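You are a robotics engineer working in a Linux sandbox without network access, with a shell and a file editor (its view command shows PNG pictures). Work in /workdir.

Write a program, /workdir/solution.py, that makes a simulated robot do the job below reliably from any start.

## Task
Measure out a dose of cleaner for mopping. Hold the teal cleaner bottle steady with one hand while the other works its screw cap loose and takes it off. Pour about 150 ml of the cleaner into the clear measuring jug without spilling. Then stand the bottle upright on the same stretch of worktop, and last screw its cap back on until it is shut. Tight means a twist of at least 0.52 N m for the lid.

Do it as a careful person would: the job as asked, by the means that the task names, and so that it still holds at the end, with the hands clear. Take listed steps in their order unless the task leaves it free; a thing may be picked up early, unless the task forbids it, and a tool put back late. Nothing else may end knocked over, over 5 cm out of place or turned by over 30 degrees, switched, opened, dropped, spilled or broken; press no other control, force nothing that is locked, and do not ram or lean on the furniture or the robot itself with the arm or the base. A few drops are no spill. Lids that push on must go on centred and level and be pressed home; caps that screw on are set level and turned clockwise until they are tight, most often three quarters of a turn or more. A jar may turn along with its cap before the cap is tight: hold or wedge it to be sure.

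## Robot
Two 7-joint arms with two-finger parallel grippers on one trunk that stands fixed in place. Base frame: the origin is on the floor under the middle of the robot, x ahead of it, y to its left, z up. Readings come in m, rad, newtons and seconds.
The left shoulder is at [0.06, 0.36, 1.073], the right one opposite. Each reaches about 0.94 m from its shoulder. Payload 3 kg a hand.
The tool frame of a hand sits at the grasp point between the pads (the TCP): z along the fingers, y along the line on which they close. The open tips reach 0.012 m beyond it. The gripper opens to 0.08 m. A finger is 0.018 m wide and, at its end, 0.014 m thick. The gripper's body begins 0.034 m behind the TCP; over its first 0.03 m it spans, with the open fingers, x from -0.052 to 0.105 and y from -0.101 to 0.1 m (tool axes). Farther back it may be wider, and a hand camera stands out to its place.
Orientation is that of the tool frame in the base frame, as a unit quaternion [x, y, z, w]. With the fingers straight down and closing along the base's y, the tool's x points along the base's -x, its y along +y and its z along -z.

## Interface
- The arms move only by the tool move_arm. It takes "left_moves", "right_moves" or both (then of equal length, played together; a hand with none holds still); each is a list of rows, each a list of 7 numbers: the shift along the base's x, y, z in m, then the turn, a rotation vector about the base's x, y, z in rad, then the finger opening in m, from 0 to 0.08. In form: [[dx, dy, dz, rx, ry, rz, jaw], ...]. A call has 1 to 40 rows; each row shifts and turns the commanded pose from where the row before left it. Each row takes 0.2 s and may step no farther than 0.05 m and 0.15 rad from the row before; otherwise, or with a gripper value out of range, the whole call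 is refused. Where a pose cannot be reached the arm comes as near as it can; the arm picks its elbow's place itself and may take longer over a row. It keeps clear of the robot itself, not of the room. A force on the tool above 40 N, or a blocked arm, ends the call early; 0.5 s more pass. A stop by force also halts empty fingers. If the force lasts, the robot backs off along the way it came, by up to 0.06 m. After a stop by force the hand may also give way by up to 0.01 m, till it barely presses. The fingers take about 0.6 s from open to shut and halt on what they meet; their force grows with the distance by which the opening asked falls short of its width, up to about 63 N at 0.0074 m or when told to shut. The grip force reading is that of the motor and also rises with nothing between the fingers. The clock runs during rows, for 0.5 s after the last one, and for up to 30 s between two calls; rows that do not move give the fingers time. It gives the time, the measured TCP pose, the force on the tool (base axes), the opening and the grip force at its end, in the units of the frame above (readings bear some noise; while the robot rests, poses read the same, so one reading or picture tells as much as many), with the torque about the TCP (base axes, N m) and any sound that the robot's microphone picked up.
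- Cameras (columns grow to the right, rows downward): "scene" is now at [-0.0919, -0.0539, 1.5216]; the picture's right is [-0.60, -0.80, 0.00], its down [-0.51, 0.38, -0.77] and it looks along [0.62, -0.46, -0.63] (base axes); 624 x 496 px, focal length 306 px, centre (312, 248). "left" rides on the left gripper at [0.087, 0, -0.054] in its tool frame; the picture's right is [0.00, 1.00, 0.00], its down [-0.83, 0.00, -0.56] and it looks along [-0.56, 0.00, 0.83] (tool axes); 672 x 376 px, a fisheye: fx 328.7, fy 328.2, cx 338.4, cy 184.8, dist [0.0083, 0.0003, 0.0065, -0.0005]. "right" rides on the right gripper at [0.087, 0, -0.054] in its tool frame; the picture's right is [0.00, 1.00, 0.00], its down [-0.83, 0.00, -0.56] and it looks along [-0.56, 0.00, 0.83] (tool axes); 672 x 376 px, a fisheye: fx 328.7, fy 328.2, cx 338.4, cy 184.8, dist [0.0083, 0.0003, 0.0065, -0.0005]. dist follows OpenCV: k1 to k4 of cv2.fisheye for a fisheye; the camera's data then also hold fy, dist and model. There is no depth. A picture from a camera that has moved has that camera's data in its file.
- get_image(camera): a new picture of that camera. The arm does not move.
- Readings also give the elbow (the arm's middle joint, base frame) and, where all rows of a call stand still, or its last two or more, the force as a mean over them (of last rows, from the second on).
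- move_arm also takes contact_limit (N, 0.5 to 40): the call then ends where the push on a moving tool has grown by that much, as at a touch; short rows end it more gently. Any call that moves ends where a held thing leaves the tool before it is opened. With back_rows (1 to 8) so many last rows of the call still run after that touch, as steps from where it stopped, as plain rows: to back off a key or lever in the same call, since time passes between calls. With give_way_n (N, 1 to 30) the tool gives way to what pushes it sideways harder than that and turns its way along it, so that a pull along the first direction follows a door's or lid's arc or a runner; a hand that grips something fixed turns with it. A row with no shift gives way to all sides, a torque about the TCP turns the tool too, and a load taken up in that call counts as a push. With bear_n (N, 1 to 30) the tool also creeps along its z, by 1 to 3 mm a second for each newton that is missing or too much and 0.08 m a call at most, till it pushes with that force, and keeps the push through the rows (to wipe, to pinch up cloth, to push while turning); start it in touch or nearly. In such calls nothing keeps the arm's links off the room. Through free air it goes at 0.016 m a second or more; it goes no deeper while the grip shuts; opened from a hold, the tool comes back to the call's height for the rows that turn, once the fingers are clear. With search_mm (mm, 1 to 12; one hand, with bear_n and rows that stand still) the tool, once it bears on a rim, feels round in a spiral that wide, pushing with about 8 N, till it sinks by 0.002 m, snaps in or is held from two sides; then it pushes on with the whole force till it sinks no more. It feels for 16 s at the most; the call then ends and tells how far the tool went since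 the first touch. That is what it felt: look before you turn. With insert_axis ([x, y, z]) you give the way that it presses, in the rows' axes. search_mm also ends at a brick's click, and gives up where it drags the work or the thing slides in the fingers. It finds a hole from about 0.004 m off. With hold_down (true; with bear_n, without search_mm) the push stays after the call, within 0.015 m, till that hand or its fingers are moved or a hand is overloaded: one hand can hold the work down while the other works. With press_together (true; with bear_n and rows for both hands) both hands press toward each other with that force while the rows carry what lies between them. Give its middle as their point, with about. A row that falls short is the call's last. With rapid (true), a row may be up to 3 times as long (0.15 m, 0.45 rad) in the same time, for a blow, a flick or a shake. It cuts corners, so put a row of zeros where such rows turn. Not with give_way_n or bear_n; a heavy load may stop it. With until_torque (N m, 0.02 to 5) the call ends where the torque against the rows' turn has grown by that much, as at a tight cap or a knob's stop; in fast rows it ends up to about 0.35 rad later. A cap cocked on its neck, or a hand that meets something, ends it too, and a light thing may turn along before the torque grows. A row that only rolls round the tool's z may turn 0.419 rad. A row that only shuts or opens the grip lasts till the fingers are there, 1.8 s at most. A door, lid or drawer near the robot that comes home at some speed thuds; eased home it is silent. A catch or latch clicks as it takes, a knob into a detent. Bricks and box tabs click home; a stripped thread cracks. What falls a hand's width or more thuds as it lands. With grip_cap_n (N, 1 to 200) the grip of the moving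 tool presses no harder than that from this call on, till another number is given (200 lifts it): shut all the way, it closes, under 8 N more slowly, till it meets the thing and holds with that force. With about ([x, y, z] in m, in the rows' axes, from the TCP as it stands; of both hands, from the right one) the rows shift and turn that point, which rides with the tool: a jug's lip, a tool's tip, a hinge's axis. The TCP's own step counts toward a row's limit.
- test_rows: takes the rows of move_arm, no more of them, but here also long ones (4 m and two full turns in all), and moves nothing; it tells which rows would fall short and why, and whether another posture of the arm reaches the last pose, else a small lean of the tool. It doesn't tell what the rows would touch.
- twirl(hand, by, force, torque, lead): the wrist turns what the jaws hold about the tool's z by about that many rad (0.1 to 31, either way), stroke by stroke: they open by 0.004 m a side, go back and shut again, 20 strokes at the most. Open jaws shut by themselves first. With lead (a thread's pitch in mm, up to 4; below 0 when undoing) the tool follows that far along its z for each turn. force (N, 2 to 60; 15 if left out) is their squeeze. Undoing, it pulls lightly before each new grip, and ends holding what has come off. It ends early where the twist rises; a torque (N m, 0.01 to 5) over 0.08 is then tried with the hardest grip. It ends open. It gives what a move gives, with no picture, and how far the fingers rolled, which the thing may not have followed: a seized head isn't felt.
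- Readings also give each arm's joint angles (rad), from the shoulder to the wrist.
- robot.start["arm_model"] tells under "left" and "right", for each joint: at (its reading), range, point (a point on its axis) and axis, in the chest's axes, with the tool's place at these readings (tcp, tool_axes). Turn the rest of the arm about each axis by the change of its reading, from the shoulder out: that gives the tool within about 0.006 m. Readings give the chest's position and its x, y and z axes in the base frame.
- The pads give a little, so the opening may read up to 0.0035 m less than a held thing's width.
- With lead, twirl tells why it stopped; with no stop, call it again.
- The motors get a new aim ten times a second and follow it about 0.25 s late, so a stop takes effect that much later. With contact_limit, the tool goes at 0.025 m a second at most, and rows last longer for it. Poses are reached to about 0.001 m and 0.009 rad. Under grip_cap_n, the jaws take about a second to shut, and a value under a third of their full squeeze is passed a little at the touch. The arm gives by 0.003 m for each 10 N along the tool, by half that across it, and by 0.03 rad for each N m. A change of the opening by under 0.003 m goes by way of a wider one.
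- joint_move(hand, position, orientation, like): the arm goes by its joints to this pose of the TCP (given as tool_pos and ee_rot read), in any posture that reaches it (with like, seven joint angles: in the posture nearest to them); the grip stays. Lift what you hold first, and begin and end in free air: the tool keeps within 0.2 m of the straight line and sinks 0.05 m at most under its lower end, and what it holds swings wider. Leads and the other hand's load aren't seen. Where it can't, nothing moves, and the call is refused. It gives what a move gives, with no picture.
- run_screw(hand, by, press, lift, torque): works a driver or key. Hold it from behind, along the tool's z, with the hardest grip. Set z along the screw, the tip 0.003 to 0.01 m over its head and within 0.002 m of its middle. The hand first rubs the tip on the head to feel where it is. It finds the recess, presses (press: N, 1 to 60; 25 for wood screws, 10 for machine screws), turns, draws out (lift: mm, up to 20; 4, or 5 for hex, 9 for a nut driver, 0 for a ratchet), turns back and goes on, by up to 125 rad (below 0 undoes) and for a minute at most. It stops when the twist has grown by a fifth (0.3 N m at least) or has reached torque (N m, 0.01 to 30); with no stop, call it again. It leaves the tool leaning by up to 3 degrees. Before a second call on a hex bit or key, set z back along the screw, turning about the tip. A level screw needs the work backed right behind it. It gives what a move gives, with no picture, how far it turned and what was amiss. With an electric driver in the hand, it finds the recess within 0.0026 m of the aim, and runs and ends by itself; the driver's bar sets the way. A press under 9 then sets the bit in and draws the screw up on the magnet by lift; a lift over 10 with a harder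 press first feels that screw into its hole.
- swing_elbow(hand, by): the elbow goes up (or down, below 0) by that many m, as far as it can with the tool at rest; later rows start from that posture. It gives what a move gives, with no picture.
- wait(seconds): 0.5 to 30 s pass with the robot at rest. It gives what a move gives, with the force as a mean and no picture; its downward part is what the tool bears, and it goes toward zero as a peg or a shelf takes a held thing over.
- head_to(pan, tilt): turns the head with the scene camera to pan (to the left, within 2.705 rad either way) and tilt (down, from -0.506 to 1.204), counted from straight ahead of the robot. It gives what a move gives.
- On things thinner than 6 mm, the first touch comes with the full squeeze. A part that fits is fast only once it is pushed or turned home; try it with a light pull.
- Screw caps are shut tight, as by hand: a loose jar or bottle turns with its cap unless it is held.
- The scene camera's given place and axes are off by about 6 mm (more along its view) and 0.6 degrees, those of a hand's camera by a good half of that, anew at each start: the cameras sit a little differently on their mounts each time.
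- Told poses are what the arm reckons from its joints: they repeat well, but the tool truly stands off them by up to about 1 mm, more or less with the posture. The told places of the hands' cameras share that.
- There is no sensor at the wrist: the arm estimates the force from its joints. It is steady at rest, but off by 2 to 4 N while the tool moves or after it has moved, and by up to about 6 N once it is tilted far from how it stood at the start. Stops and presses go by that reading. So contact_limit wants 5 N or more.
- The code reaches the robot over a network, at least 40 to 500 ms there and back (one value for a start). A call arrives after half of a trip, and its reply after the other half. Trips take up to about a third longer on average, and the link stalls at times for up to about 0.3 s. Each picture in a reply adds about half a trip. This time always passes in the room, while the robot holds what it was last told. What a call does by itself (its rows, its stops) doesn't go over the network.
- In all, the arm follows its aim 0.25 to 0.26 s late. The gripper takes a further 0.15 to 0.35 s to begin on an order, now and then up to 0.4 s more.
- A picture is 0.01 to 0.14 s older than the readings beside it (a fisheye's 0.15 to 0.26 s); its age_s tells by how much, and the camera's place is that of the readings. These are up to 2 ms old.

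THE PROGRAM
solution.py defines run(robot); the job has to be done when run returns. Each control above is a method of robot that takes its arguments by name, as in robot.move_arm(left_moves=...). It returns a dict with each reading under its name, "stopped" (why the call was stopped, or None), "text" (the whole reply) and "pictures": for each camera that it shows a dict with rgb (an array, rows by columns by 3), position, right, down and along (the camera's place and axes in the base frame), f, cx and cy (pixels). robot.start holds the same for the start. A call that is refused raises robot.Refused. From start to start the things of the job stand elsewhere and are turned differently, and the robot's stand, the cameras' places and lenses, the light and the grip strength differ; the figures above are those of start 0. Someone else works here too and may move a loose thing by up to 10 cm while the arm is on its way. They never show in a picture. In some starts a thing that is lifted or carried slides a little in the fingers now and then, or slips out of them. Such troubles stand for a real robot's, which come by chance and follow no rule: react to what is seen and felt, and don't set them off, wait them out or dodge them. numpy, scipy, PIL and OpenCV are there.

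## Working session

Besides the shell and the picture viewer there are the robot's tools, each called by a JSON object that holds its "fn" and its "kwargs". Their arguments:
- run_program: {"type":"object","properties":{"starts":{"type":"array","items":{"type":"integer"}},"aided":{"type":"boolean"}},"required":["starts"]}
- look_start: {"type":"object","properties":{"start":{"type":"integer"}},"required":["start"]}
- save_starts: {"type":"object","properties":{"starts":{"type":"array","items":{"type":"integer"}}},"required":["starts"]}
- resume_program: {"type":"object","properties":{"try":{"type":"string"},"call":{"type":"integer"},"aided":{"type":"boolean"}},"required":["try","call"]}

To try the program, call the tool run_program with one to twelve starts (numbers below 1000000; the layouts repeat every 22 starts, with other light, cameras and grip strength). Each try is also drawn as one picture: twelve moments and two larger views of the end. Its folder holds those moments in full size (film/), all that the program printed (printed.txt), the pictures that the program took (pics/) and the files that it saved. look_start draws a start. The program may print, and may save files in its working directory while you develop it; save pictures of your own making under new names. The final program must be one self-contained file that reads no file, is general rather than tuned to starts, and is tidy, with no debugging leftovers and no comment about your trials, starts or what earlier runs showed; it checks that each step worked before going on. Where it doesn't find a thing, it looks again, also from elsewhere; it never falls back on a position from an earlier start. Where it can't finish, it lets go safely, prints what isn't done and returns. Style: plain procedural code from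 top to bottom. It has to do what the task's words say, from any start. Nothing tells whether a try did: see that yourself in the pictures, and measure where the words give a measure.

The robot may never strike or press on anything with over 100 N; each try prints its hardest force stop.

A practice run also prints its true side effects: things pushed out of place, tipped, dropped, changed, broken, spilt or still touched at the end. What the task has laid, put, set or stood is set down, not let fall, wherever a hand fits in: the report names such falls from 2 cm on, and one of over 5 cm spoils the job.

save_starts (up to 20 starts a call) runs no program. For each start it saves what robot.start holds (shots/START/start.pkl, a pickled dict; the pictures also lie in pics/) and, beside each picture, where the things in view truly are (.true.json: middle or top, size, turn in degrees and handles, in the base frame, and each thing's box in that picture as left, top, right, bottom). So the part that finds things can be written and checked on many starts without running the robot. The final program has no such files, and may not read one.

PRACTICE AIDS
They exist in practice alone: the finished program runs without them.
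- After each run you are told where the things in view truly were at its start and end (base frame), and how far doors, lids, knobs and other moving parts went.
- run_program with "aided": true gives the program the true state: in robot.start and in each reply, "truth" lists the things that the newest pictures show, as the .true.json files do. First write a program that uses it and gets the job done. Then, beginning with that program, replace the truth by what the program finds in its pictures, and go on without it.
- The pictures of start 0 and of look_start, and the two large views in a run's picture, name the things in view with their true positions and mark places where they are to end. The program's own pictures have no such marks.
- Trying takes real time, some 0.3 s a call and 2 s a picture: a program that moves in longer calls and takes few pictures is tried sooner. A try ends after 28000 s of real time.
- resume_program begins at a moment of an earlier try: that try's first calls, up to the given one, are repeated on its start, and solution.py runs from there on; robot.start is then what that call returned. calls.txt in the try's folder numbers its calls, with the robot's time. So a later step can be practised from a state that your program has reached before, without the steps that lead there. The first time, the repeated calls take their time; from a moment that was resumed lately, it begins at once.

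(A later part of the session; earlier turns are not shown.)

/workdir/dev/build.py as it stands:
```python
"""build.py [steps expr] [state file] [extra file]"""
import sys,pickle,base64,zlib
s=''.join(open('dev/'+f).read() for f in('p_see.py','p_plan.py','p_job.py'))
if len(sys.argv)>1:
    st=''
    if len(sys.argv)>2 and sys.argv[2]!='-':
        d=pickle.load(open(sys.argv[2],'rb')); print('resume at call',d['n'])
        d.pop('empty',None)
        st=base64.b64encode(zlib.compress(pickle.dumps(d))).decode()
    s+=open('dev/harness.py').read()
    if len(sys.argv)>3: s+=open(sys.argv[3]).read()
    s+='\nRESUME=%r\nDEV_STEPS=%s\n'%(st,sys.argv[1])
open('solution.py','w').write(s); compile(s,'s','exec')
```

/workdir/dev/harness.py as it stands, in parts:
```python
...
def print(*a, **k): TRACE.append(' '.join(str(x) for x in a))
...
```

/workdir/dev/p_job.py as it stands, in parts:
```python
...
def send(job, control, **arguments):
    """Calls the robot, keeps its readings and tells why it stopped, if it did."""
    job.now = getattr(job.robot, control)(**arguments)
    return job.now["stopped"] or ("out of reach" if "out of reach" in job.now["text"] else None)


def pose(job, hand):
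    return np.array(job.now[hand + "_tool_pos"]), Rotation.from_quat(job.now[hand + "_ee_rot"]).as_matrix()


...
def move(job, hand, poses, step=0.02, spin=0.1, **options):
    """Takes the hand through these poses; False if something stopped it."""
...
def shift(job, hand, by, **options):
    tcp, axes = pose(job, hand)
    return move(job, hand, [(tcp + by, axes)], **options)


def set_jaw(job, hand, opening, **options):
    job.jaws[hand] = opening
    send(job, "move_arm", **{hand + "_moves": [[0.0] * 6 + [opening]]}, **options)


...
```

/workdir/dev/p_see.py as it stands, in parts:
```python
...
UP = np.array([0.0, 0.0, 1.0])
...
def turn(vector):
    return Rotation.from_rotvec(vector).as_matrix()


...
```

{"fn": "run_program", "kwargs": {"starts": [108,201,202,203,204,205,206,207,208,209,210,211], "aided": true}}

```text
start 108: the program ran to its end; ended at 348 s after 156 calls; force stops 0; side effects: none; picture: runs/026_start108/film.png
truly, at the start (base frame, m): cleaner bottle middle [0.634, 0.245, 1.034], turned 41.0 degrees; measuring jug middle [0.812, -0.106, 0.982], turned 13.0 degrees; left tea point worktop top [0.838, 0.072, 0.91], turned -90.0 degrees; lid middle [0.634, 0.245, 1.149], turned 41.0 degrees
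truly, at the end (base frame, m): cleaner bottle middle [0.617, 0.04, 1.034], turned 46.0 degrees; measuring jug middle [0.812, -0.106, 0.982], turned 13.0 degrees; left tea point worktop top [0.838, 0.072, 0.91], turned -90.0 degrees; lid middle [0.617, 0.04, 1.149], turned 131.0 degrees; kettle switch middle [0.821, 0.135, 0.948], turned to 0.0 degrees (shut 0.0, open 14.0); kettle lid middle [0.919, 0.187, 1.125], turned to -0.0 degrees (shut 0.0, open 82.0); kettle middle [0.918, 0.159, 1.024], turned -90.0 degrees
truly, parts that move: kettle lid turns from 0 (shut) to 82 (open) degrees: -0 at the start, -0 to -0 on the way, -0 at the end; kettle switch turns from 0 (shut) to 14 (open) degrees: 0 at the start, 0 to 0 on the way, 0 at the end
ml [0, 0, 0, 4, 17, 47, 99, 132, 147] |

start 201: the program ran to its end; ended at 323 s after 134 calls; force stops 0; side effects: none; picture: runs/026_start201/film.png
truly, at the start (base frame, m): cleaner bottle middle [0.677, 0.274, 1.034], turned -63.0 degrees; measuring jug middle [0.805, -0.14, 0.982], turned 169.0 degrees; left tea point worktop top [0.888, 0.072, 0.91], turned -90.0 degrees; lid middle [0.677, 0.274, 1.149], turned -63.0 degrees
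truly, at the end (base frame, m): cleaner bottle middle [0.667, -0.016, 1.034], turned -140.0 degrees; measuring jug middle [0.805, -0.14, 0.982], turned 169.0 degrees; left tea point worktop top [0.888, 0.072, 0.91], turned -90.0 degrees; lid middle [0.667, -0.016, 1.149], turned -56.0 degrees; kettle switch middle [0.871, 0.135, 0.948], turned to 0.0 degrees (shut 0.0, open 14.0); kettle lid middle [0.969, 0.187, 1.125], turned to -0.0 degrees (shut 0.0, open 82.0); kitchen roll middle [0.978, -0.148, 1.025], turned 180.0 degrees; kettle middle [0.968, 0.159, 1.024], turned -90.0 degrees
truly, parts that move: kettle lid turns from 0 (shut) to 82 (open) degrees: -0 at the start, -0 to -0 on the way, -0 at the end; kettle switch turns from 0 (shut) to 14 (open) degrees: 0 at the start, 0 to 0 on the way, 0 at the end
ml [0, 0, 0, 4, 18, 41, 99, 138, 149] |

start 202: the program ran to its end; ended at 306 s after 112 calls; force stops 0; side effects: floor cleaner is still touched; picture: runs/026_start202/film.png
truly, at the start (base frame, m): cleaner bottle middle [0.698, 0.168, 1.034], turned 95.0 degrees; measuring jug middle [0.701, -0.156, 0.982], turned 175.0 degrees; left tea point worktop top [0.888, 0.123, 0.91], turned -90.0 degrees; lid middle [0.698, 0.168, 1.149], turned 95.0 degrees
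truly, at the end (base frame, m): cleaner bottle middle [0.662, 0.04, 1.035], turned 7.0 degrees; measuring jug middle [0.701, -0.156, 0.982], turned 175.0 degrees; left tea point worktop top [0.888, 0.123, 0.91], turned -90.0 degrees; lid middle [0.659, 0.039, 1.15], turned 106.0 degrees; kettle switch middle [0.871, 0.185, 0.948], turned to 0.0 degrees (shut 0.0, open 14.0); kitchen roll middle [0.949, -0.098, 1.025], turned -180.0 degrees; kettle middle [0.968, 0.209, 1.024], turned -90.0 degrees; kettle lid middle [0.969, 0.237, 1.125], turned to -0.0 degrees (shut 0.0, open 82.0); kettle base middle [0.968, 0.24, 0.921], turned -90.0 degrees
truly, parts that move: kettle lid turns from 0 (shut) to 82 (open) degrees: -0 at the start, -0 to -0 on the way, -0 at the end; kettle switch turns from 0 (shut) to 14 (open) degrees: 0 at the start, 0 to 0 on the way, 0 at the end
ml [0, 0, 0, 5, 20, 49, 94, 131, 145] | Could not let go: the right hand does not come free. Not done: the bottle is not seen to stand free on the worktop.

start 203: the program ran to its end; ended at 268 s after 108 calls; force stops 0; side effects: none; picture: runs/026_start203/film.png
truly, at the start (base frame, m): cleaner bottle middle [0.575, 0.141, 1.034], turned -34.0 degrees; measuring jug middle [0.751, -0.083, 0.982], turned -49.0 degrees; left tea point worktop top [0.838, 0.122, 0.91], turned -90.0 degrees; lid middle [0.575, 0.141, 1.149], turned -34.0 degrees
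truly, at the end (base frame, m): cleaner bottle middle [0.612, 0.08, 1.034], turned 23.0 degrees; measuring jug middle [0.751, -0.083, 0.982], turned -49.0 degrees; lid middle [0.612, 0.08, 1.149], turned 129.0 degrees; kettle switch middle [0.821, 0.185, 0.948], turned to 0.0 degrees (shut 0.0, open 14.0); kettle lid middle [0.919, 0.237, 1.125], turned to -0.0 degrees (shut 0.0, open 82.0); kettle middle [0.918, 0.209, 1.024], turned -90.0 degrees; kitchen roll middle [1.008, 0.017, 1.025], turned 180.0 degrees
truly, parts that move: kettle switch turns from 0 (shut) to 14 (open) degrees: 0 at the start, 0 to 0 on the way, 0 at the end; kettle lid turns from 0 (shut) to 82 (open) degrees: -0 at the start, -0 to -0 on the way, -0 at the end
ml [0, 0, 0, 3, 18, 49, 101, 129, 147] |

start 204: the program ran to its end; ended at 303 s after 116 calls; force stops 0; side effects: none; picture: runs/026_start204/film.png
truly, at the start (base frame, m): cleaner bottle middle [0.614, 0.323, 1.034], turned 112.0 degrees; measuring jug middle [0.789, -0.092, 0.982], turned -11.0 degrees; left tea point worktop top [0.888, 0.072, 0.91], turned -90.0 degrees; lid middle [0.614, 0.323, 1.149], turned 112.0 degrees
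truly, at the end (base frame, m): cleaner bottle middle [0.658, 0.049, 1.034], turned 140.0 degrees; measuring jug middle [0.789, -0.092, 0.982], turned -11.0 degrees; left tea point worktop top [0.888, 0.072, 0.91], turned -90.0 degrees; lid middle [0.658, 0.049, 1.149], turned -179.0 degrees; kettle switch middle [0.871, 0.135, 0.948], turned to 0.0 degrees (shut 0.0, open 14.0); kettle lid middle [0.969, 0.187, 1.125], turned to -0.0 degrees (shut 0.0, open 82.0); kettle middle [0.968, 0.159, 1.024], turned -90.0 degrees; kettle base middle [0.968, 0.19, 0.921], turned -90.0 degrees
truly, parts that move: kettle lid turns from 0 (shut) to 82 (open) degrees: -0 at the start, -0 to -0 on the way, -0 at the end; kettle switch turns from 0 (shut) to 14 (open) degrees: 0 at the start, 0 to 0 on the way, 0 at the end
ml [0, 0, 0, 5, 19, 45, 88, 128, 148] |

start 205: the program ran to its end; ended at 289 s after 113 calls; force stops 0; side effects: none; picture: runs/026_start205/film.png
truly, at the start (base frame, m): cleaner bottle middle [0.591, 0.196, 1.034], turned -178.0 degrees; measuring jug middle [0.624, -0.063, 0.982], turned 102.0 degrees; left tea point worktop top [0.838, 0.122, 0.91], turned -90.0 degrees; lid middle [0.591, 0.196, 1.149], turned -178.0 degrees
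truly, at the end (base frame, m): cleaner bottle middle [0.611, 0.116, 1.034], turned 167.0 degrees; measuring jug middle [0.624, -0.063, 0.982], turned 102.0 degrees; left tea point worktop top [0.838, 0.122, 0.91], turned -90.0 degrees; lid middle [0.611, 0.116, 1.149], turned -113.0 degrees; kettle switch middle [0.821, 0.185, 0.948], turned to 0.0 degrees (shut 0.0, open 14.0); kettle lid middle [0.919, 0.237, 1.125], turned to -0.0 degrees (shut 0.0, open 82.0); kettle middle [0.918, 0.209, 1.024], turned -90.0 degrees; kettle base middle [0.918, 0.24, 0.921], turned -90.0 degrees
truly, parts that move: kettle lid turns from 0 (shut) to 82 (open) degrees: -0 at the start, -0 to -0 on the way, -0 at the end; kettle switch turns from 0 (shut) to 14 (open) degrees: 0 at the start, 0 to 0 on the way, 0 at the end
ml [0, 0, 0, 4, 17, 42, 86, 130, 148] |

start 206: the program ran to its end; ended at 289 s after 115 calls; force stops 0; side effects: none; picture: runs/026_start206/film.png
truly, at the start (base frame, m): cleaner bottle middle [0.677, 0.331, 1.034], turned -150.0 degrees; measuring jug middle [0.654, -0.173, 0.982], turned -9.0 degrees; left tea point worktop top [0.838, 0.072, 0.91], turned -90.0 degrees; lid middle [0.677, 0.331, 1.149], turned -150.0 degrees
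truly, at the end (base frame, m): cleaner bottle middle [0.612, 0.032, 1.034], turned 174.0 degrees; measuring jug middle [0.654, -0.173, 0.982], turned -9.0 degrees; lid middle [0.612, 0.032, 1.149], turned -110.0 degrees; kettle switch middle [0.821, 0.135, 0.948], turned to 0.0 degrees (shut 0.0, open 14.0); kettle lid middle [0.919, 0.187, 1.125], turned to -0.0 degrees (shut 0.0, open 82.0); kettle middle [0.918, 0.159, 1.024], turned -90.0 degrees; kettle base middle [0.918, 0.19, 0.921], turned -90.0 degrees
truly, parts that move: kettle lid turns from 0 (shut) to 82 (open) degrees: -0 at the start, -0 to -0 on the way, -0 at the end; kettle switch turns from 0 (shut) to 14 (open) degrees: 0 at the start, 0 to 0 on the way, 0 at the end
ml [0, 0, 0, 5, 17, 42, 94, 136, 146] |

start 207: the program ran to its end; ended at 378 s after 148 calls; force stops 0; side effects: none; picture: runs/026_start207/film.png
truly, at the start (base frame, m): cleaner bottle middle [0.602, 0.193, 1.034], turned 176.0 degrees; measuring jug middle [0.649, -0.077, 0.982], turned -17.0 degrees; left tea point worktop top [0.838, 0.122, 0.91], turned -90.0 degrees; lid middle [0.602, 0.193, 1.149], turned 176.0 degrees; kettle lid middle [0.919, 0.237, 1.125], turned to -0.0 degrees (shut 0.0, open 82.0)
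truly, at the end (base frame, m): cleaner bottle middle [0.605, 0.133, 1.034], turned 168.0 degrees; measuring jug middle [0.649, -0.077, 0.982], turned -17.0 degrees; left tea point worktop top [0.838, 0.122, 0.91], turned -90.0 degrees; lid middle [0.605, 0.133, 1.149], turned -97.0 degrees; kettle switch middle [0.821, 0.185, 0.948], turned to 0.0 degrees (shut 0.0, open 14.0); kettle lid middle [0.919, 0.237, 1.125], turned to -0.0 degrees (shut 0.0, open 82.0); kettle middle [0.918, 0.209, 1.024], turned -90.0 degrees; kettle base middle [0.918, 0.24, 0.921], turned -90.0 degrees
truly, parts that move: kettle lid turns from 0 (shut) to 82 (open) degrees: -0 at the start, -0 to -0 on the way, -0 at the end; kettle switch turns from 0 (shut) to 14 (open) degrees: 0 at the start, 0 to 0 on the way, 0 at the end
ml [0, 0, 0, 4, 21, 44, 93, 134, 2, 193] |

start 208: the program ran to its end; ended at 334 s after 106 calls; force stops 0; side effects: none; picture: runs/026_start208/film.png
truly, at the start (base frame, m): cleaner bottle middle [0.841, 0.405, 1.034], turned 42.0 degrees; measuring jug middle [0.722, -0.108, 0.982], turned -150.0 degrees; left tea point worktop top [0.888, 0.072, 0.91], turned -90.0 degrees; lid middle [0.841, 0.405, 1.149], turned 42.0 degrees
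truly, at the end (base frame, m): cleaner bottle middle [0.7, 0.114, 1.034], turned -34.0 degrees; measuring jug middle [0.722, -0.108, 0.982], turned -150.0 degrees; left tea point worktop top [0.888, 0.072, 0.91], turned -90.0 degrees; lid middle [0.7, 0.114, 1.149], turned 141.0 degrees; kettle switch middle [0.871, 0.135, 0.948], turned to 0.0 degrees (shut 0.0, open 14.0); kettle lid middle [0.969, 0.187, 1.125], turned to -0.0 degrees (shut 0.0, open 82.0); kettle middle [0.968, 0.159, 1.024], turned -90.0 degrees; kettle base middle [0.968, 0.19, 0.921], turned -90.0 degrees; kitchen roll middle [1.058, -0.028, 1.025], turned 180.0 degrees
truly, parts that move: kettle lid turns from 0 (shut) to 82 (open) degrees: -0 at the start, -0 to -0 on the way, -0 at the end; kettle switch turns from 0 (shut) to 14 (open) degrees: 0 at the start, 0 to 0 on the way, 0 at the end
ml [0, 0, 0, 4, 15, 21, 118, 139, 154] |

start 209: the program ran to its end; ended at 311 s after 126 calls; force stops 0; side effects: floor cleaner is still touched; floor cleaner/cap is still touched; picture: runs/026_start209/film.png
truly, at the start (base frame, m): cleaner bottle middle [0.701, 0.341, 1.034], turned -177.0 degrees; measuring jug middle [0.66, -0.18, 0.982], turned 36.0 degrees; left tea point worktop top [0.838, 0.072, 0.91], turned -90.0 degrees; lid middle [0.701, 0.341, 1.149], turned -177.0 degrees
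truly, at the end (base frame, m): cleaner bottle middle [0.612, 0.028, 1.053], turned -175.0 degrees; measuring jug middle [0.66, -0.18, 0.982], turned 36.0 degrees; left tea point worktop top [0.838, 0.072, 0.91], turned -90.0 degrees; lid middle [0.61, 0.028, 1.168], turned -88.0 degrees; kettle switch middle [0.821, 0.135, 0.948], turned to 0.0 degrees (shut 0.0, open 14.0); kettle lid middle [0.919, 0.187, 1.125], turned to -0.0 degrees (shut 0.0, open 82.0); kettle middle [0.918, 0.159, 1.024], turned -90.0 degrees; kettle base middle [0.918, 0.19, 0.921], turned -90.0 degrees; kitchen roll middle [0.938, -0.148, 1.025], turned -180.0 degrees
truly, parts that move: kettle lid turns from 0 (shut) to 82 (open) degrees: -0 at the start, -0 to -0 on the way, -0 at the end; kettle switch turns from 0 (shut) to 14 (open) degrees: 0 at the start, 0 to 0 on the way, 0 at the end
ml [0, 0, 0, 4, 16, 49, 92, 127, 148] | Could not let go: the right hand does not come free. Not done: the bottle is not seen to stand free on the worktop.

start 210: the program ran to its end; ended at 327 s after 115 calls; force stops 0; side effects: floor cleaner is still touched; floor cleaner/cap is still touched; picture: runs/026_start210/film.png
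truly, at the start (base frame, m): cleaner bottle middle [0.713, 0.04, 1.034], turned 38.0 degrees; measuring jug middle [0.684, -0.224, 0.982], turned -175.0 degrees; left tea point worktop top [0.838, -0.078, 0.91], turned -90.0 degrees; lid middle [0.713, 0.04, 1.149], turned 38.0 degrees
truly, at the end (base frame, m): cleaner bottle middle [0.614, -0.032, 1.041], turned 17.0 degrees; measuring jug middle [0.684, -0.224, 0.982], turned -175.0 degrees; left tea point worktop top [0.838, -0.078, 0.91], turned -90.0 degrees; lid middle [0.613, -0.032, 1.156], turned 122.0 degrees; kettle switch middle [0.821, -0.015, 0.948], turned to 0.0 degrees (shut 0.0, open 14.0); kettle lid middle [0.919, 0.037, 1.125], turned to -0.0 degrees (shut 0.0, open 82.0); kettle middle [0.918, 0.009, 1.024], turned -90.0 degrees; kettle base middle [0.918, 0.04, 0.921], turned -90.0 degrees; kitchen roll middle [1.008, -0.179, 1.025], turned 180.0 degrees
truly, parts that move: kettle lid turns from 0 (shut) to 82 (open) degrees: -0 at the start, -0 to -0 on the way, -0 at the end; kettle switch turns from 0 (shut) to 14 (open) degrees: 0 at the start, 0 to 0 on the way, 0 at the end
ml [0, 0, 0, 5, 21, 49, 100, 131, 147] | Could not let go: the right hand does not come free. Not done: the bottle is not seen to stand free on the worktop.

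start 211: the program ran to its end; ended at 290 s after 110 calls; force stops 0; side effects: floor cleaner is still touched; picture: runs/026_start211/film.png
truly, at the start (base frame, m): cleaner bottle middle [0.674, 0.163, 1.034], turned 7.0 degrees; measuring jug middle [0.679, -0.073, 0.982], turned 88.0 degrees; left tea point worktop top [0.838, 0.122, 0.91], turned -90.0 degrees; lid middle [0.674, 0.163, 1.149], turned 7.0 degrees
truly, at the end (base frame, m): cleaner bottle middle [0.608, 0.107, 1.034], turned 22.0 degrees; measuring jug middle [0.679, -0.073, 0.982], turned 88.0 degrees; left tea point worktop top [0.838, 0.122, 0.91], turned -90.0 degrees; lid middle [0.608, 0.107, 1.149], turned 74.0 degrees; kettle switch middle [0.821, 0.185, 0.948], turned to 0.0 degrees (shut 0.0, open 14.0); kitchen roll middle [0.875, -0.098, 1.025], turned 180.0 degrees; kettle middle [0.918, 0.209, 1.024], turned -90.0 degrees; kettle lid middle [0.919, 0.237, 1.125], turned to -0.0 degrees (shut 0.0, open 82.0); kettle base middle [0.918, 0.24, 0.921], turned -90.0 degrees
truly, parts that move: kettle lid turns from 0 (shut) to 82 (open) degrees: -0 at the start, -0 to -0 on the way, -0 at the end; kettle switch turns from 0 (shut) to 14 (open) degrees: 0 at the start, 0 to 0 on the way, 0 at the end
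ml [0, 0, 0, 3, 21, 46, 94, 137, 146] | Could not let go: the right hand does not come free. Not done: the bottle is not seen to stand free on the worktop.
```

```bash
cd /workdir; for s in 202 209 210 211; do echo == $s; cut -c1-330 runs/026_start$s/trace.txt | sed 's/the force on the tool changed by as much as was asked; the commanded pose now lies on the row.s l.*")//' | tail -14 | head -11; done; python3 dev/slide.py 026
```

```text
== 202
    neck [0.6602 0.0377 0.9076] (np.float64(0.8076923076923077), array([ 0.0014,  0.0014,  0.0041, -0.0026]))
#104 move_arm set_cap<screw_cap_on t263.5 r [0.661, 0.04, 1.1746] F [-1.6, -0.2, -0.3] Tz -0.02 g 0.0384  |l [0.661 0.041 1.171] y22 t1
#105 move_arm set_cap<screw_cap_on t268.4 r [0.6612, 0.04, 1.1563] F [-1.6, -2.0, -0.8] Tz 0.05 g 0.0384  |l [0.661 0.04  1.153] y22 t0
#106 move_arm set_jaw<screw_cap_on t269.9 r [0.6616, 0.04, 1.1564] F [-2.6, -1.9, -0.4] Tz 0.02 g 0.038  |c [0.661 0.04  1.034] y12 t0
#107 twirl screw_cap_on t298.4 r [0.6614, 0.0393, 1.1538] F [-0.1, -0.7, -1.6] Tz -0.07 g 0.0582 ('stopped', 'the twist at the wrist rose to the torque asked for') ('fingers rolled', '4.328') ('strokes', '4')  |c [0.662 0.041 1.035] y8 t1 |l [0.659 0.04  1.15 ] y106 t1
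=== done screw_cap_on at call 107
#108 move_arm set_jaw<let_go t299.8 r [0.6613, 0.0393, 1.1539] F [-0.1, -0.5, -1.4] Tz -0.11 g 0.0472 
#109 move_arm let_go t302.8 r [0.6606, 0.0384, 1.2077] F [-1.5, 0.3, -1.2] Tz -0.04 g 0.0472  |c [0.662 0.04  1.035] y7 t1 |l [0.659 0.039 1.15 ] y106 t1
#110 move_arm let_go t303.8 r [0.6597, 0.037, 1.2096] F [-0.6, 0.3, -0.4] Tz 0.04 g 0.0472 
#111 move_arm let_go t304.8 r [0.6597, 0.0375, 1.2117] F [-1.1, -0.8, -1.0] Tz -0.02 g 0.0472 
#112 move_arm let_go t305.8 r [0.6592, 0.0374, 1.2127] F [-0.6, -1.1, -1.1] Tz 0.05 g 0.0472 
== 209
    neck [0.6114 0.0345 0.9114] (np.float64(0.8169934640522876), array([ 0.002 , -0.0003,  0.0046, -0.0266]))
#118 move_arm set_cap<screw_cap_on t268.9 r [0.6109, 0.0328, 1.1743] F [-0.2, 0.4, -0.3] Tz 0.12 g 0.0389  |l [0.612 0.032 1.171] y-175 t0
#119 move_arm set_cap<screw_cap_on t273.6 r [0.6106, 0.0332, 1.1561] F [-0.6, -0.5, 1.6] Tz 0.03 g 0.0389  |l [0.611 0.033 1.153] y-175 t0
#120 move_arm set_jaw<screw_cap_on t274.9 r [0.6105, 0.033, 1.156] F [-0.2, -0.4, 2.8] Tz 0.04 g 0.0386  |l [0.611 0.032 1.153] y-175 t0
#121 twirl screw_cap_on t304.3 r [0.6106, 0.0348, 1.1525] F [2.3, 7.9, -1.0] Tz 0.12 g 0.0587 ('stopped', 'the twist at the wrist rose to the torque asked for') ('fingers rolled', '4.555') ('strokes', '4')  |c [0.609 0.028 1.035] y-175 t2 |l [0.609 0.024 1.15 ] y-88 t2
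=== done screw_cap_on at call 121
#122 move_arm set_jaw<let_go t305.5 r [0.6111, 0.0331, 1.1527] F [3.5, 4.5, -0.8] Tz 0.09 g 0.0465  |c [0.61  0.031 1.034] y-174 t1 |l [0.61  0.029 1.15 ] y-88 t1
#123 move_arm let_go t306.8 r [0.6114, 0.033, 1.1527] F [-0.5, 1.5, -3.1] Tz 0.06 g 0.0465 ('stopped', "stopped in row 1 (right hand):   |c [0.611 0.03  1.034] y-174 t1 |l [0.61  0.028 1.15 ] y-88 t1
#124 move_arm let_go t308.2 r [0.6113, 0.0325, 1.1564] F [0.7, 0.6, -4.5] Tz 0.02 g 0.0465 ('stopped', "stopped in row 1 (right hand):   |c [0.611 0.029 1.038] y-175 t1 |l [0.61  0.028 1.153] y-88 t1
#125 move_arm let_go t309.6 r [0.6116, 0.0329, 1.1605] F [1.3, 1.7, -6.1] Tz -0.05 g 0.0469 ('stopped', "stopped in row 1 (right hand):   |c [0.612 0.029 1.042] y-175 t1 |l [0.61  0.028 1.157] y-88 t1
#126 move_arm let_go t311.3 r [0.6114, 0.0325, 1.1715] F [0.1, 1.1, -5.7] Tz -0.14 g 0.0469 ('stopped', "stopped in row 2 (right hand):   |c [0.612 0.028 1.053] y-175 t1 |l [0.61  0.028 1.168] y-88 t1
== 210
    neck [ 0.6139 -0.0268  0.9107] (np.float64(0.9629629629629629), array([ 0.0017, -0.0002,  0.0035, -0.0038]))
#107 move_arm set_cap<screw_cap_on t295.4 r [0.612, -0.0277, 1.1742] F [-0.5, 0.9, -0.1] Tz -0.08 g 0.0384  |l [ 0.612 -0.028  1.171] y34 t0
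#108 move_arm set_cap<screw_cap_on t300.2 r [0.6123, -0.0281, 1.1558] F [1.0, 0.6, 3.1] Tz 0.02 g 0.0384  |l [ 0.612 -0.029  1.153] y34 t0
#109 move_arm set_jaw<screw_cap_on t301.6 r [0.6124, -0.0281, 1.1558] F [1.4, 0.9, 3.0] Tz -0.03 g 0.038 
#110 twirl screw_cap_on t319.7 r [0.6125, -0.0256, 1.1527] F [1.7, 6.2, -0.1] Tz -0.11 g 0.058 ('stopped', 'the twist at the wrist rose to the torque asked for') ('fingers rolled', '4.171') ('strokes', '3')  |c [ 0.612 -0.033  1.035] y17 t2 |l [ 0.61  -0.035  1.15 ] y122 t2
=== done screw_cap_on at call 110
#111 move_arm set_jaw<let_go t320.9 r [0.6123, -0.0269, 1.153] F [-0.2, 4.4, -0.3] Tz -0.05 g 0.0466  |c [ 0.613 -0.031  1.034] y17 t1 |l [ 0.613 -0.032  1.15 ] y122 t1
#112 move_arm let_go t322.3 r [0.6125, -0.0272, 1.153] F [0.1, 2.6, -1.7] Tz 0.01 g 0.0468 ('stopped', "stopped in row 1 (right hand):   |l [ 0.613 -0.033  1.15 ] y122 t1
#113 move_arm let_go t323.7 r [0.6127, -0.0276, 1.1535] F [-0.2, 2.0, -5.1] Tz 0.09 g 0.0468 ('stopped', "stopped in row 1 (right hand):   |c [ 0.613 -0.031  1.035] y17 t1
#114 move_arm let_go t325.4 r [0.6127, -0.0274, 1.1567] F [0.4, 2.1, -4.9] Tz 0.07 g 0.0468 ('stopped', "stopped in row 1 (right hand):   |c [ 0.614 -0.032  1.038] y17 t1 |l [ 0.613 -0.033  1.153] y122 t1
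#115 move_arm let_go t326.9 r [0.6129, -0.027, 1.1598] F [0.2, 1.3, -4.8] Tz -0.02 g 0.0468 ('stopped', "stopped in row 1 (right hand):   |c [ 0.614 -0.032  1.041] y17 t0 |l [ 0.614 -0.032  1.156] y122 t0
== 211
    neck [0.606  0.1046 0.9059] (np.float64(0.7682926829268293), array([-0.0002, -0.0003,  0.0033, -0.0025]))
#102 move_arm set_cap<screw_cap_on t247.2 r [0.6086, 0.1068, 1.1734] F [0.9, -0.2, 1.4] Tz 0.13 g 0.0386  |c [0.608 0.107 1.034] y22 t0 |l [0.608 0.106 1.171] y27 t0
#103 move_arm set_cap<screw_cap_on t252.1 r [0.6086, 0.1068, 1.1566] F [0.2, -0.1, 3.1] Tz 0.3 g 0.0386  |l [0.608 0.106 1.154] y27 t0
#104 move_arm set_jaw<screw_cap_on t253.5 r [0.6086, 0.1068, 1.1566] F [0.2, 0.0, 2.9] Tz 0.27 g 0.0382 
#105 twirl screw_cap_on t283.0 r [0.6083, 0.1054, 1.1523] F [-2.1, 0.9, -0.9] Tz 0.13 g 0.0588 ('stopped', 'the twist at the wrist rose to the torque asked for') ('fingers rolled', '5.288') ('strokes', '4')  |l [0.608 0.107 1.149] y74 t0
=== done screw_cap_on at call 105
#106 move_arm set_jaw<let_go t284.3 r [0.6083, 0.1054, 1.1522] F [-2.2, 1.1, -1.1] Tz 0.19 g 0.0468 
#107 move_arm let_go t287.4 r [0.6076, 0.1057, 1.2129] F [-1.6, -0.1, 2.0] Tz 0.16 g 0.0468  |c [0.608 0.106 1.034] y22 t0 |l [0.608 0.106 1.15 ] y74 t0
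#108 move_arm let_go t288.3 r [0.6067, 0.1045, 1.2149] F [-1.3, 0.1, 1.3] Tz 0.17 g 0.0468  |l [0.608 0.106 1.149] y74 t0
#109 move_arm let_go t289.1 r [0.6068, 0.1047, 1.2159] F [-1.3, 0.4, 2.5] Tz 0.15 g 0.0468  |c [0.608 0.107 1.034] y22 t0 |l [0.608 0.107 1.149] y74 t0
#110 move_arm let_go t290.0 r [0.6065, 0.1042, 1.217] F [-1.3, 0.8, 2.1] Tz 0.32 g 0.0468 
026_start108
  #49 carry<carry_to_jug<measur cleaner bottle slid [-4.9  0.6  9.4] tilt 55
  #70 carry<carry_to_jug<measur cleaner bottle slid [-2.7 -0.7  3.8] tilt 2
  #79 splash<pour<measure_out cleaner bottle slid [-1.3  1.   3.8] tilt 55
  #91 splash<pour<measure_out cleaner bottle slid [-2.6  0.2  6.9] tilt 55
  #122 splash<pour<measure_out cleaner bottle slid [-0.9  0.5  4.7] tilt 55
026_start201
  #54 splash<pour<measure_out cleaner bottle slid [-3.9  0.3  7.5] tilt 55
  #106 carry<stand_bottle<measur cleaner bottle slid [-1.5  0.6  3.5] tilt 2
026_start202
026_start203
  #43 carry<carry_to_jug<measur cleaner bottle slid [-4.   0.   6.8] tilt 3
  #79 carry<stand_bottle<measur cleaner bottle slid [-2.5  0.1  4.6] tilt 6
026_start204
  #79 splash<pour<measure_out cleaner bottle slid [-0.8  0.5  3.3] tilt 55
026_start205
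026_start206
  #78 splash<pour<measure_out cleaner bottle slid [-0.4 -0.4  3.1] tilt 55
  #81 splash<pour<measure_out cleaner bottle slid [-1.8  0.9  4.6] tilt 55
026_start207
026_start208
026_start209
  #46 carry<carry_to_jug<measur cleaner bottle slid [-25.1  -0.3  -3.4] tilt 0
  #50 carry<stand_bottle<measur cleaner bottle slid [-23.    0.7  -0.3] tilt 2
  #85 splash<pour<measure_out cleaner bottle slid [-0.9 -0.3  6.9] tilt 55
  #126 let_go cleaner bottle slid [ 8.5  0.5 -0.4] tilt 1
026_start210
026_start211
  #9 fetch<take_hold lid slid [-0.1  0.   5.4] tilt 0
  #52 carry<carry_to_jug<measur cleaner bottle slid [-2.8  0.2  3.5] tilt 55
  #79 splash<pour<measure_out cleaner bottle slid [-1.8  1.3  7.3] tilt 55
  #82 carry<stand_bottle<measur cleaner bottle slid [-2.  -1.1  4.4] tilt 7
```

```bash
cd /workdir; grep -n -B4 -A3 POUR runs/026_start207/trace.txt | cut -c1-250 | tail -42; grep -B4 POUR runs/026_start208/trace.txt | grep -E "pic right pour|pic left pour|POUR"
```

```text
90-#66 move_arm splash<pour<measure_out t184.1 r [0.5829, 0.0926, 1.109] F [-3.3, -3.0, -10.9] Tz -0.06 g 0.0595  |c [0.605 0.078 1.121] y-169 t55
91-#67 pic left pour<measure_out 
92-    jug [ 0.6368 -0.0808  0.9076] 0.6414 0.6414 0.0066
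93:    POUR 80.0 20.8843
94-#68 pic right held_pose<slid_badly<pour<measure_out 
95-    slid [ 0.0004  0.0018 -0.008 ]
96-#69 move_arm splash<pour<measure_out t192.4 r [0.5826, 0.0925, 1.1099] F [-2.7, -3.8, -11.3] Tz 0.31 g 0.0595  |c [0.605 0.077 1.122] y-169 t55
97-#70 pic left pour<measure_out 
98-    jug [ 0.6375 -0.0774  0.9076] 0.4771 0.4771 0.0052
99:    POUR 82.5 43.9348
100-#71 pic right held_pose<slid_badly<pour<measure_out 
101-    slid [ 0.0006  0.0016 -0.005 ]
102-#72 move_arm splash<pour<measure_out t200.9 r [0.5825, 0.0921, 1.1101] F [-4.1, -3.2, -9.2] Tz 0.21 g 0.0595 
103-#73 pic left pour<measure_out 
104-    jug [ 0.6975 -0.1895  0.9076] 0.4772 0.4075 0.131
105:    POUR 84.0404 93.4113
106-#74 pic right held_pose<slid_badly<pour<measure_out 
107-    slid [ 0.0007  0.0016 -0.0037]
108-#75 move_arm splash<pour<measure_out t209.4 r [0.5827, 0.0922, 1.1101] F [-3.3, -2.5, -9.7] Tz -0.03 g 0.0595  |c [0.605 0.077 1.123] y-169 t55
109-#76 pic left pour<measure_out  |c [0.605 0.077 1.122] y-169 t55
110-    jug [ 0.6975 -0.1895  0.9076] 0.433 0.4171 0.131
111:    POUR 84.8636 134.3681
112-#77 pic right held_pose<slid_badly<pour<measure_out 
113-    slid [ 0.0007  0.0015 -0.0019]
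114-#78 move_arm splash<pour<measure_out t217.8 r [0.5826, 0.0924, 1.1095] F [-3.5, -2.4, -9.4] Tz 0.02 g 0.0595 
115-#79 pic left pour<measure_out 
116-    jug [ 0.6302 -0.0908  0.9076] 0.4278 0.5252 0.0152
117-#80 pic scene jug_moved<pour<measure_out 
118-    jug [ 0.6002 -0.1838  0.9076] 0.2923 0.3817 0.1127
119:    POUR 83.3471 1.5181
120-#81 pic right held_pose<slid_badly<pour<measure_out 
121-    slid [ 0.0006  0.0016 -0.0003]
122-#82 move_arm carry<stand_bottle<measure_out t225.9 r [0.5776, 0.123, 1.0325] F [-2.7, -4.4, -8.5] Tz 0.31 g 0.0595  |c [0.597 0.126 1.054] y-169 t1
--
167-    jug [ 0.6308 -0.0909  0.9076] 0.4291 0.4879 0.0174
168-#114 move_arm splash<pour<measure_out t289.8 r [0.5896, 0.094, 1.111] F [-3.8, -3.4, -8.9] Tz 0.29 g 0.0595  |c [0.611 0.079 1.123] y-169 t56
169-#115 pic left pour<measure_out 
170-    jug [ 0.6335 -0.0899  0.9076] 0.4433 0.4433 0.0157
171:    POUR 85.8471 192.5022
172-#116 pic right held_pose<slid_badly<pour<measure_out 
173-    slid [-0.0002  0.0006 -0.011 ]
174-#117 move_arm carry<stand_bottle<measure_out t297.2 r [0.5814, 0.1248, 1.033] F [-2.8, -3.9, -8.2] Tz 0.35 g 0.0595  |c [0.6   0.127 1.054] y-169 t0
#53 pic left pour<measure_out 
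    POUR 70 0.0
#56 pic left pour<measure_out 
    POUR 72.5 0.0
#59 pic left pour<measure_out 
    POUR 75.0 0.0
#62 pic left pour<measure_out 
    POUR 77.5 4.0771
#65 pic left pour<measure_out 
    POUR 80.0 14.7687
#68 pic left pour<measure_out 
    POUR 82.5 20.8843
#71 pic left pour<measure_out 
    POUR 85.0 117.6021
#74 pic left pour<measure_out 
    POUR 83.7827 138.6791
#77 pic left pour<measure_out 
    POUR 82.872 153.8115
```

```bash
cd /workdir; cat > dev/x9.py <<'E'
def rep(job, tag):
    c, h = job.plan['capper'], job.plan['holder']; r = job.now
    tr = {t['name']: t for t in r.get('truth') or []}
    builtins.print(tag, r[c+'_tool_pos'], 'F', r[c+'_wrist_force'], 'Tz', r[c+'_torque'][2], 'g', r[c+'_finger_gap'], [(tr[n]['centre'], (tr[n]['yaw']-tr['cleaner bottle']['yaw'])%360, tr[n]['tilt']) for n in ('lid',) if n in tr and 'cleaner bottle' in tr], str(r['stopped'])[:70], r.get('fingers rolled'), r.get('heard') or '')
def hooked(job):
    c = job.plan['capper']
    set_jaw(job, c, 0.046); a = pose(job, c)[0]
    set_jaw(job, c, 0.06); d = np.linalg.norm(pose(job, c)[0] - a)
    builtins.print('   hook test %.1f mm' % (1000 * d)); return d > 0.0007
def roll(job, by, **k):
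    c = job.plan['capper']; tcp, axes = pose(job, c)
    return move(job, c, [(tcp, axes @ turn([0, 0, by]))], **k)
def exp(job):
    c = job.plan['capper']
    rep(job, 'start')
    hooked(job)
    set_jaw(job, c, 0.042); rep(job, 'relax')
    roll(job, 0.5); rep(job, 'rolled'); 
    if not hooked(job): return
    set_jaw(job, c, 0.042)
    roll(job, -1.0); rep(job, 'rolled back'); 
    if not hooked(job): return
    set_jaw(job, c, 0.043)
    for k in range(3):
        shift(job, c, -0.005 * UP, step=0.002, contact_limit=12); rep(job, 'down')
        if not hooked(job): return
        set_jaw(job, c, 0.044)
    shift(job, c, 0.015 * UP, step=0.002, contact_limit=12); rep(job, 'up')
    for k in range(4):
        shift(job, c, 0.005 * UP, step=0.002, contact_limit=12); rep(job, 'up')
    hooked(job)
E
python3 dev/build.py '[exp]' runs/026_start209/state_screw_cap_on.pkl dev/x9.py
```

```text
resume at call 121
```

{"fn": "resume_program", "kwargs": {"try": "026_start209", "call": 121, "aided": true}}

```text
start 209: the program ran to its end; ended at 313 s after 6 calls; force stops 0; side effects: floor cleaner is still touched; picture: runs/027_start209/film.png
truly, at the start (base frame, m): cleaner bottle middle [0.701, 0.341, 1.034], turned -177.0 degrees; measuring jug middle [0.66, -0.18, 0.982], turned 36.0 degrees; left tea point worktop top [0.838, 0.072, 0.91], turned -90.0 degrees; lid middle [0.701, 0.341, 1.149], turned -177.0 degrees
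truly, at the end (base frame, m): cleaner bottle middle [0.612, 0.033, 1.034], turned -174.0 degrees; measuring jug middle [0.66, -0.18, 0.982], turned 36.0 degrees; left tea point worktop top [0.838, 0.072, 0.91], turned -90.0 degrees; lid middle [0.612, 0.032, 1.15], turned -87.0 degrees; kettle switch middle [0.821, 0.135, 0.948], turned to 0.0 degrees (shut 0.0, open 14.0); kettle lid middle [0.919, 0.187, 1.125], turned to -0.0 degrees (shut 0.0, open 82.0); kettle middle [0.918, 0.159, 1.024], turned -90.0 degrees; kettle base middle [0.918, 0.19, 0.921], turned -90.0 degrees; kitchen roll middle [0.938, -0.148, 1.025], turned -180.0 degrees
truly, parts that move: kettle lid turns from 0 (shut) to 82 (open) degrees: -0 at the start, -0 to -0 on the way, -0 at the end; kettle switch turns from 0 (shut) to 14 (open) degrees: 0 at the start, 0 to 0 on the way, 0 at the end
start [0.6108, 0.0348, 1.1525] F [2.3, 7.9, -1.0] Tz 0.12 g 0.0587 [([0.609, 0.024, 1.15], 87.0, 2)] the twist at the wrist rose to the torque asked for 4.555 
   hook test 2.3 mm
relax [0.6113, 0.0333, 1.1527] F [2.5, 2.3, -1.0] Tz 0.07 g 0.0419 [([0.61, 0.031, 1.15], 87.0, 1)] None None 
rolled [0.6112, 0.0321, 1.1529] F [0.9, 0.5, 0.1] Tz -0.03 g 0.0419 [([0.612, 0.032, 1.15], 87.0, 0)] None None 
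   hook test 0.1 mm
ml [] |
```

```bash
cd /workdir; python3 - <<'E'
s=open('dev/x9.py').read().split('def exp')[0]
s=s.replace("builtins.print('   hook test %.1f mm' % (1000 * d)); return","job.msg += ' %.1f' % (1000 * d); return")
s+='''
def free(job):
    c = job.plan['capper']; job.msg = 'hook tests:'
    for by in (0.5, -0.5, 0.5, -0.5, 0.5, None):
        if not hooked(job) or by is None: break
        set_jaw(job, c, 0.042); roll(job, by)
    builtins.print('     ', job.msg)
def exp(job):
    c = job.plan['capper']
    free(job)
    home = pose(job, c)
    for k, cap in enumerate([200, 40, 200, 40, 200, 30, 200, 40, 200, 30, 200, 40, 200, 30, 200, 40]):
        move(job, c, [(home[0], home[1] @ turn([0, 0, 0.07 * k]))], spin=0.3)
        set_jaw(job, c, 0.0, grip_cap_n=45)
        t0 = job.now[c + '_torque'][2]; ts = []
        for _ in range(2):
            roll(job, -0.08, spin=0.04); ts.append(round(job.now[c + '_torque'][2] - t0, 2))
        roll(job, -0.8, spin=0.2)
        set_jaw(job, c, 0.046); set_jaw(job, c, 0.0, grip_cap_n=20)
        set_jaw(job, c, 0.0, grip_cap_n=cap)
        send(job, 'twirl', hand=c, by=6.0, force=20, lead=4.0, torque=1.1); job.jaws[c] = job.now[c + '_finger_gap']
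        rep(job, 'undo %s cap %d' % (ts, cap))
        free(job)
'''
open('dev/x10.py','w').write(s)
E
python3 dev/build.py '[exp]' runs/026_start209/state_screw_cap_on.pkl dev/x10.py
```

```text
resume at call 121
```

{"fn": "resume_program", "kwargs": {"try": "026_start209", "call": 121, "aided": true}}

```text
start 209: the program ran to its end; ended at 654 s after 99 calls; force stops 0; side effects: floor cleaner/cap is still touched; picture: runs/028_start209/film.png
truly, at the start (base frame, m): cleaner bottle middle [0.701, 0.341, 1.034], turned -177.0 degrees; measuring jug middle [0.66, -0.18, 0.982], turned 36.0 degrees; left tea point worktop top [0.838, 0.072, 0.91], turned -90.0 degrees; lid middle [0.701, 0.341, 1.149], turned -177.0 degrees
truly, at the end (base frame, m): cleaner bottle middle [0.671, 0.043, 1.036], turned -159.0 degrees; measuring jug middle [0.66, -0.18, 0.982], turned 36.0 degrees; left tea point worktop top [0.838, 0.072, 0.91], turned -90.0 degrees; lid middle [0.676, 0.044, 1.151], turned -72.0 degrees; kettle switch middle [0.821, 0.135, 0.948], turned to 0.0 degrees (shut 0.0, open 14.0); kettle lid middle [0.919, 0.187, 1.125], turned to -0.0 degrees (shut 0.0, open 82.0); kettle middle [0.918, 0.159, 1.024], turned -90.0 degrees; kettle base middle [0.918, 0.19, 0.921], turned -90.0 degrees; kitchen roll middle [0.938, -0.148, 1.025], turned -180.0 degrees
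truly, parts that move: kettle switch turns from 0 (shut) to 14 (open) degrees: 0 at the start, 0 to 0 on the way, 0 at the end; kettle lid turns from 0 (shut) to 82 (open) degrees: -0 at the start, -0 to -0 on the way, -0 at the end
      hook tests: 2.3 0.1
undo [-0.92, -0.9] cap 200 [0.6114, 0.0284, 1.1558] F [-0.1, 0.7, -0.1] Tz 0.0 g 0.0584 [([0.612, 0.033, 1.15], 87.0, 0)] the twist at the wrist rose to the torque asked for 2.513 
      hook tests: 0.1
undo [-0.91, -0.87] cap 40 [0.6126, 0.0337, 1.153] F [3.0, 3.0, -1.1] Tz 0.0 g 0.0591 [([0.604, 0.029, 1.151], 87.0, 4)] the twist at the wrist rose to the torque asked for 1.518 
      hook tests: 0.0
undo [-0.92, -0.89] cap 200 [0.6149, 0.0327, 1.152] F [-0.1, 1.1, -0.9] Tz 0.07 g 0.0587 [([0.615, 0.033, 1.15], 87.0, 0)] the twist at the wrist rose to the torque asked for 5.411 
      hook tests: 0.1
undo [0.03, 0.05] cap 40 [0.6178, 0.0323, 1.1545] F [0.6, 2.1, -1.4] Tz 0.06 g 0.0587 [([0.617, 0.034, 1.15], 87.0, 0)] the twist at the wrist rose to the torque asked for 2.897 
      hook tests: 0.1
undo [-0.03, 0.0] cap 200 [0.6131, 0.0286, 1.153] F [-0.8, 1.3, 0.3] Tz -0.08 g 0.0587 [([0.614, 0.033, 1.15], 87.0, 1)] the twist at the wrist rose to the torque asked for 1.536 
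      hook tests: 0.2
undo [-0.1, -0.11] cap 30 [0.6128, 0.0338, 1.1543] F [-0.1, 1.5, 0.3] Tz 0.06 g 0.0587 [([0.622, 0.034, 1.15], 86.0, 1)] the twist at the wrist rose to the torque asked for 3.002 
      hook tests: 0.9 0.2
undo [-0.05, -0.08] cap 200 [0.6021, 0.0291, 1.1515] F [-0.5, 0.0, -0.8] Tz -0.05 g 0.0 [([0.659, 0.044, 1.149], 86.0, 0)] the grip shut on nothing 1.1 
      hook tests: 0.0
undo [0.14, 0.16] cap 40 [0.6096, 0.0313, 1.1524] F [-0.4, 0.9, -0.6] Tz 0.06 g 0.0 [([0.662, 0.042, 1.149], 87.0, 0)] the jaws are shut, and hold nothing 0.0 
      hook tests: 0.2
ml [] | Could not exp: row 1 steps farther than a row can; nothing moved.
```

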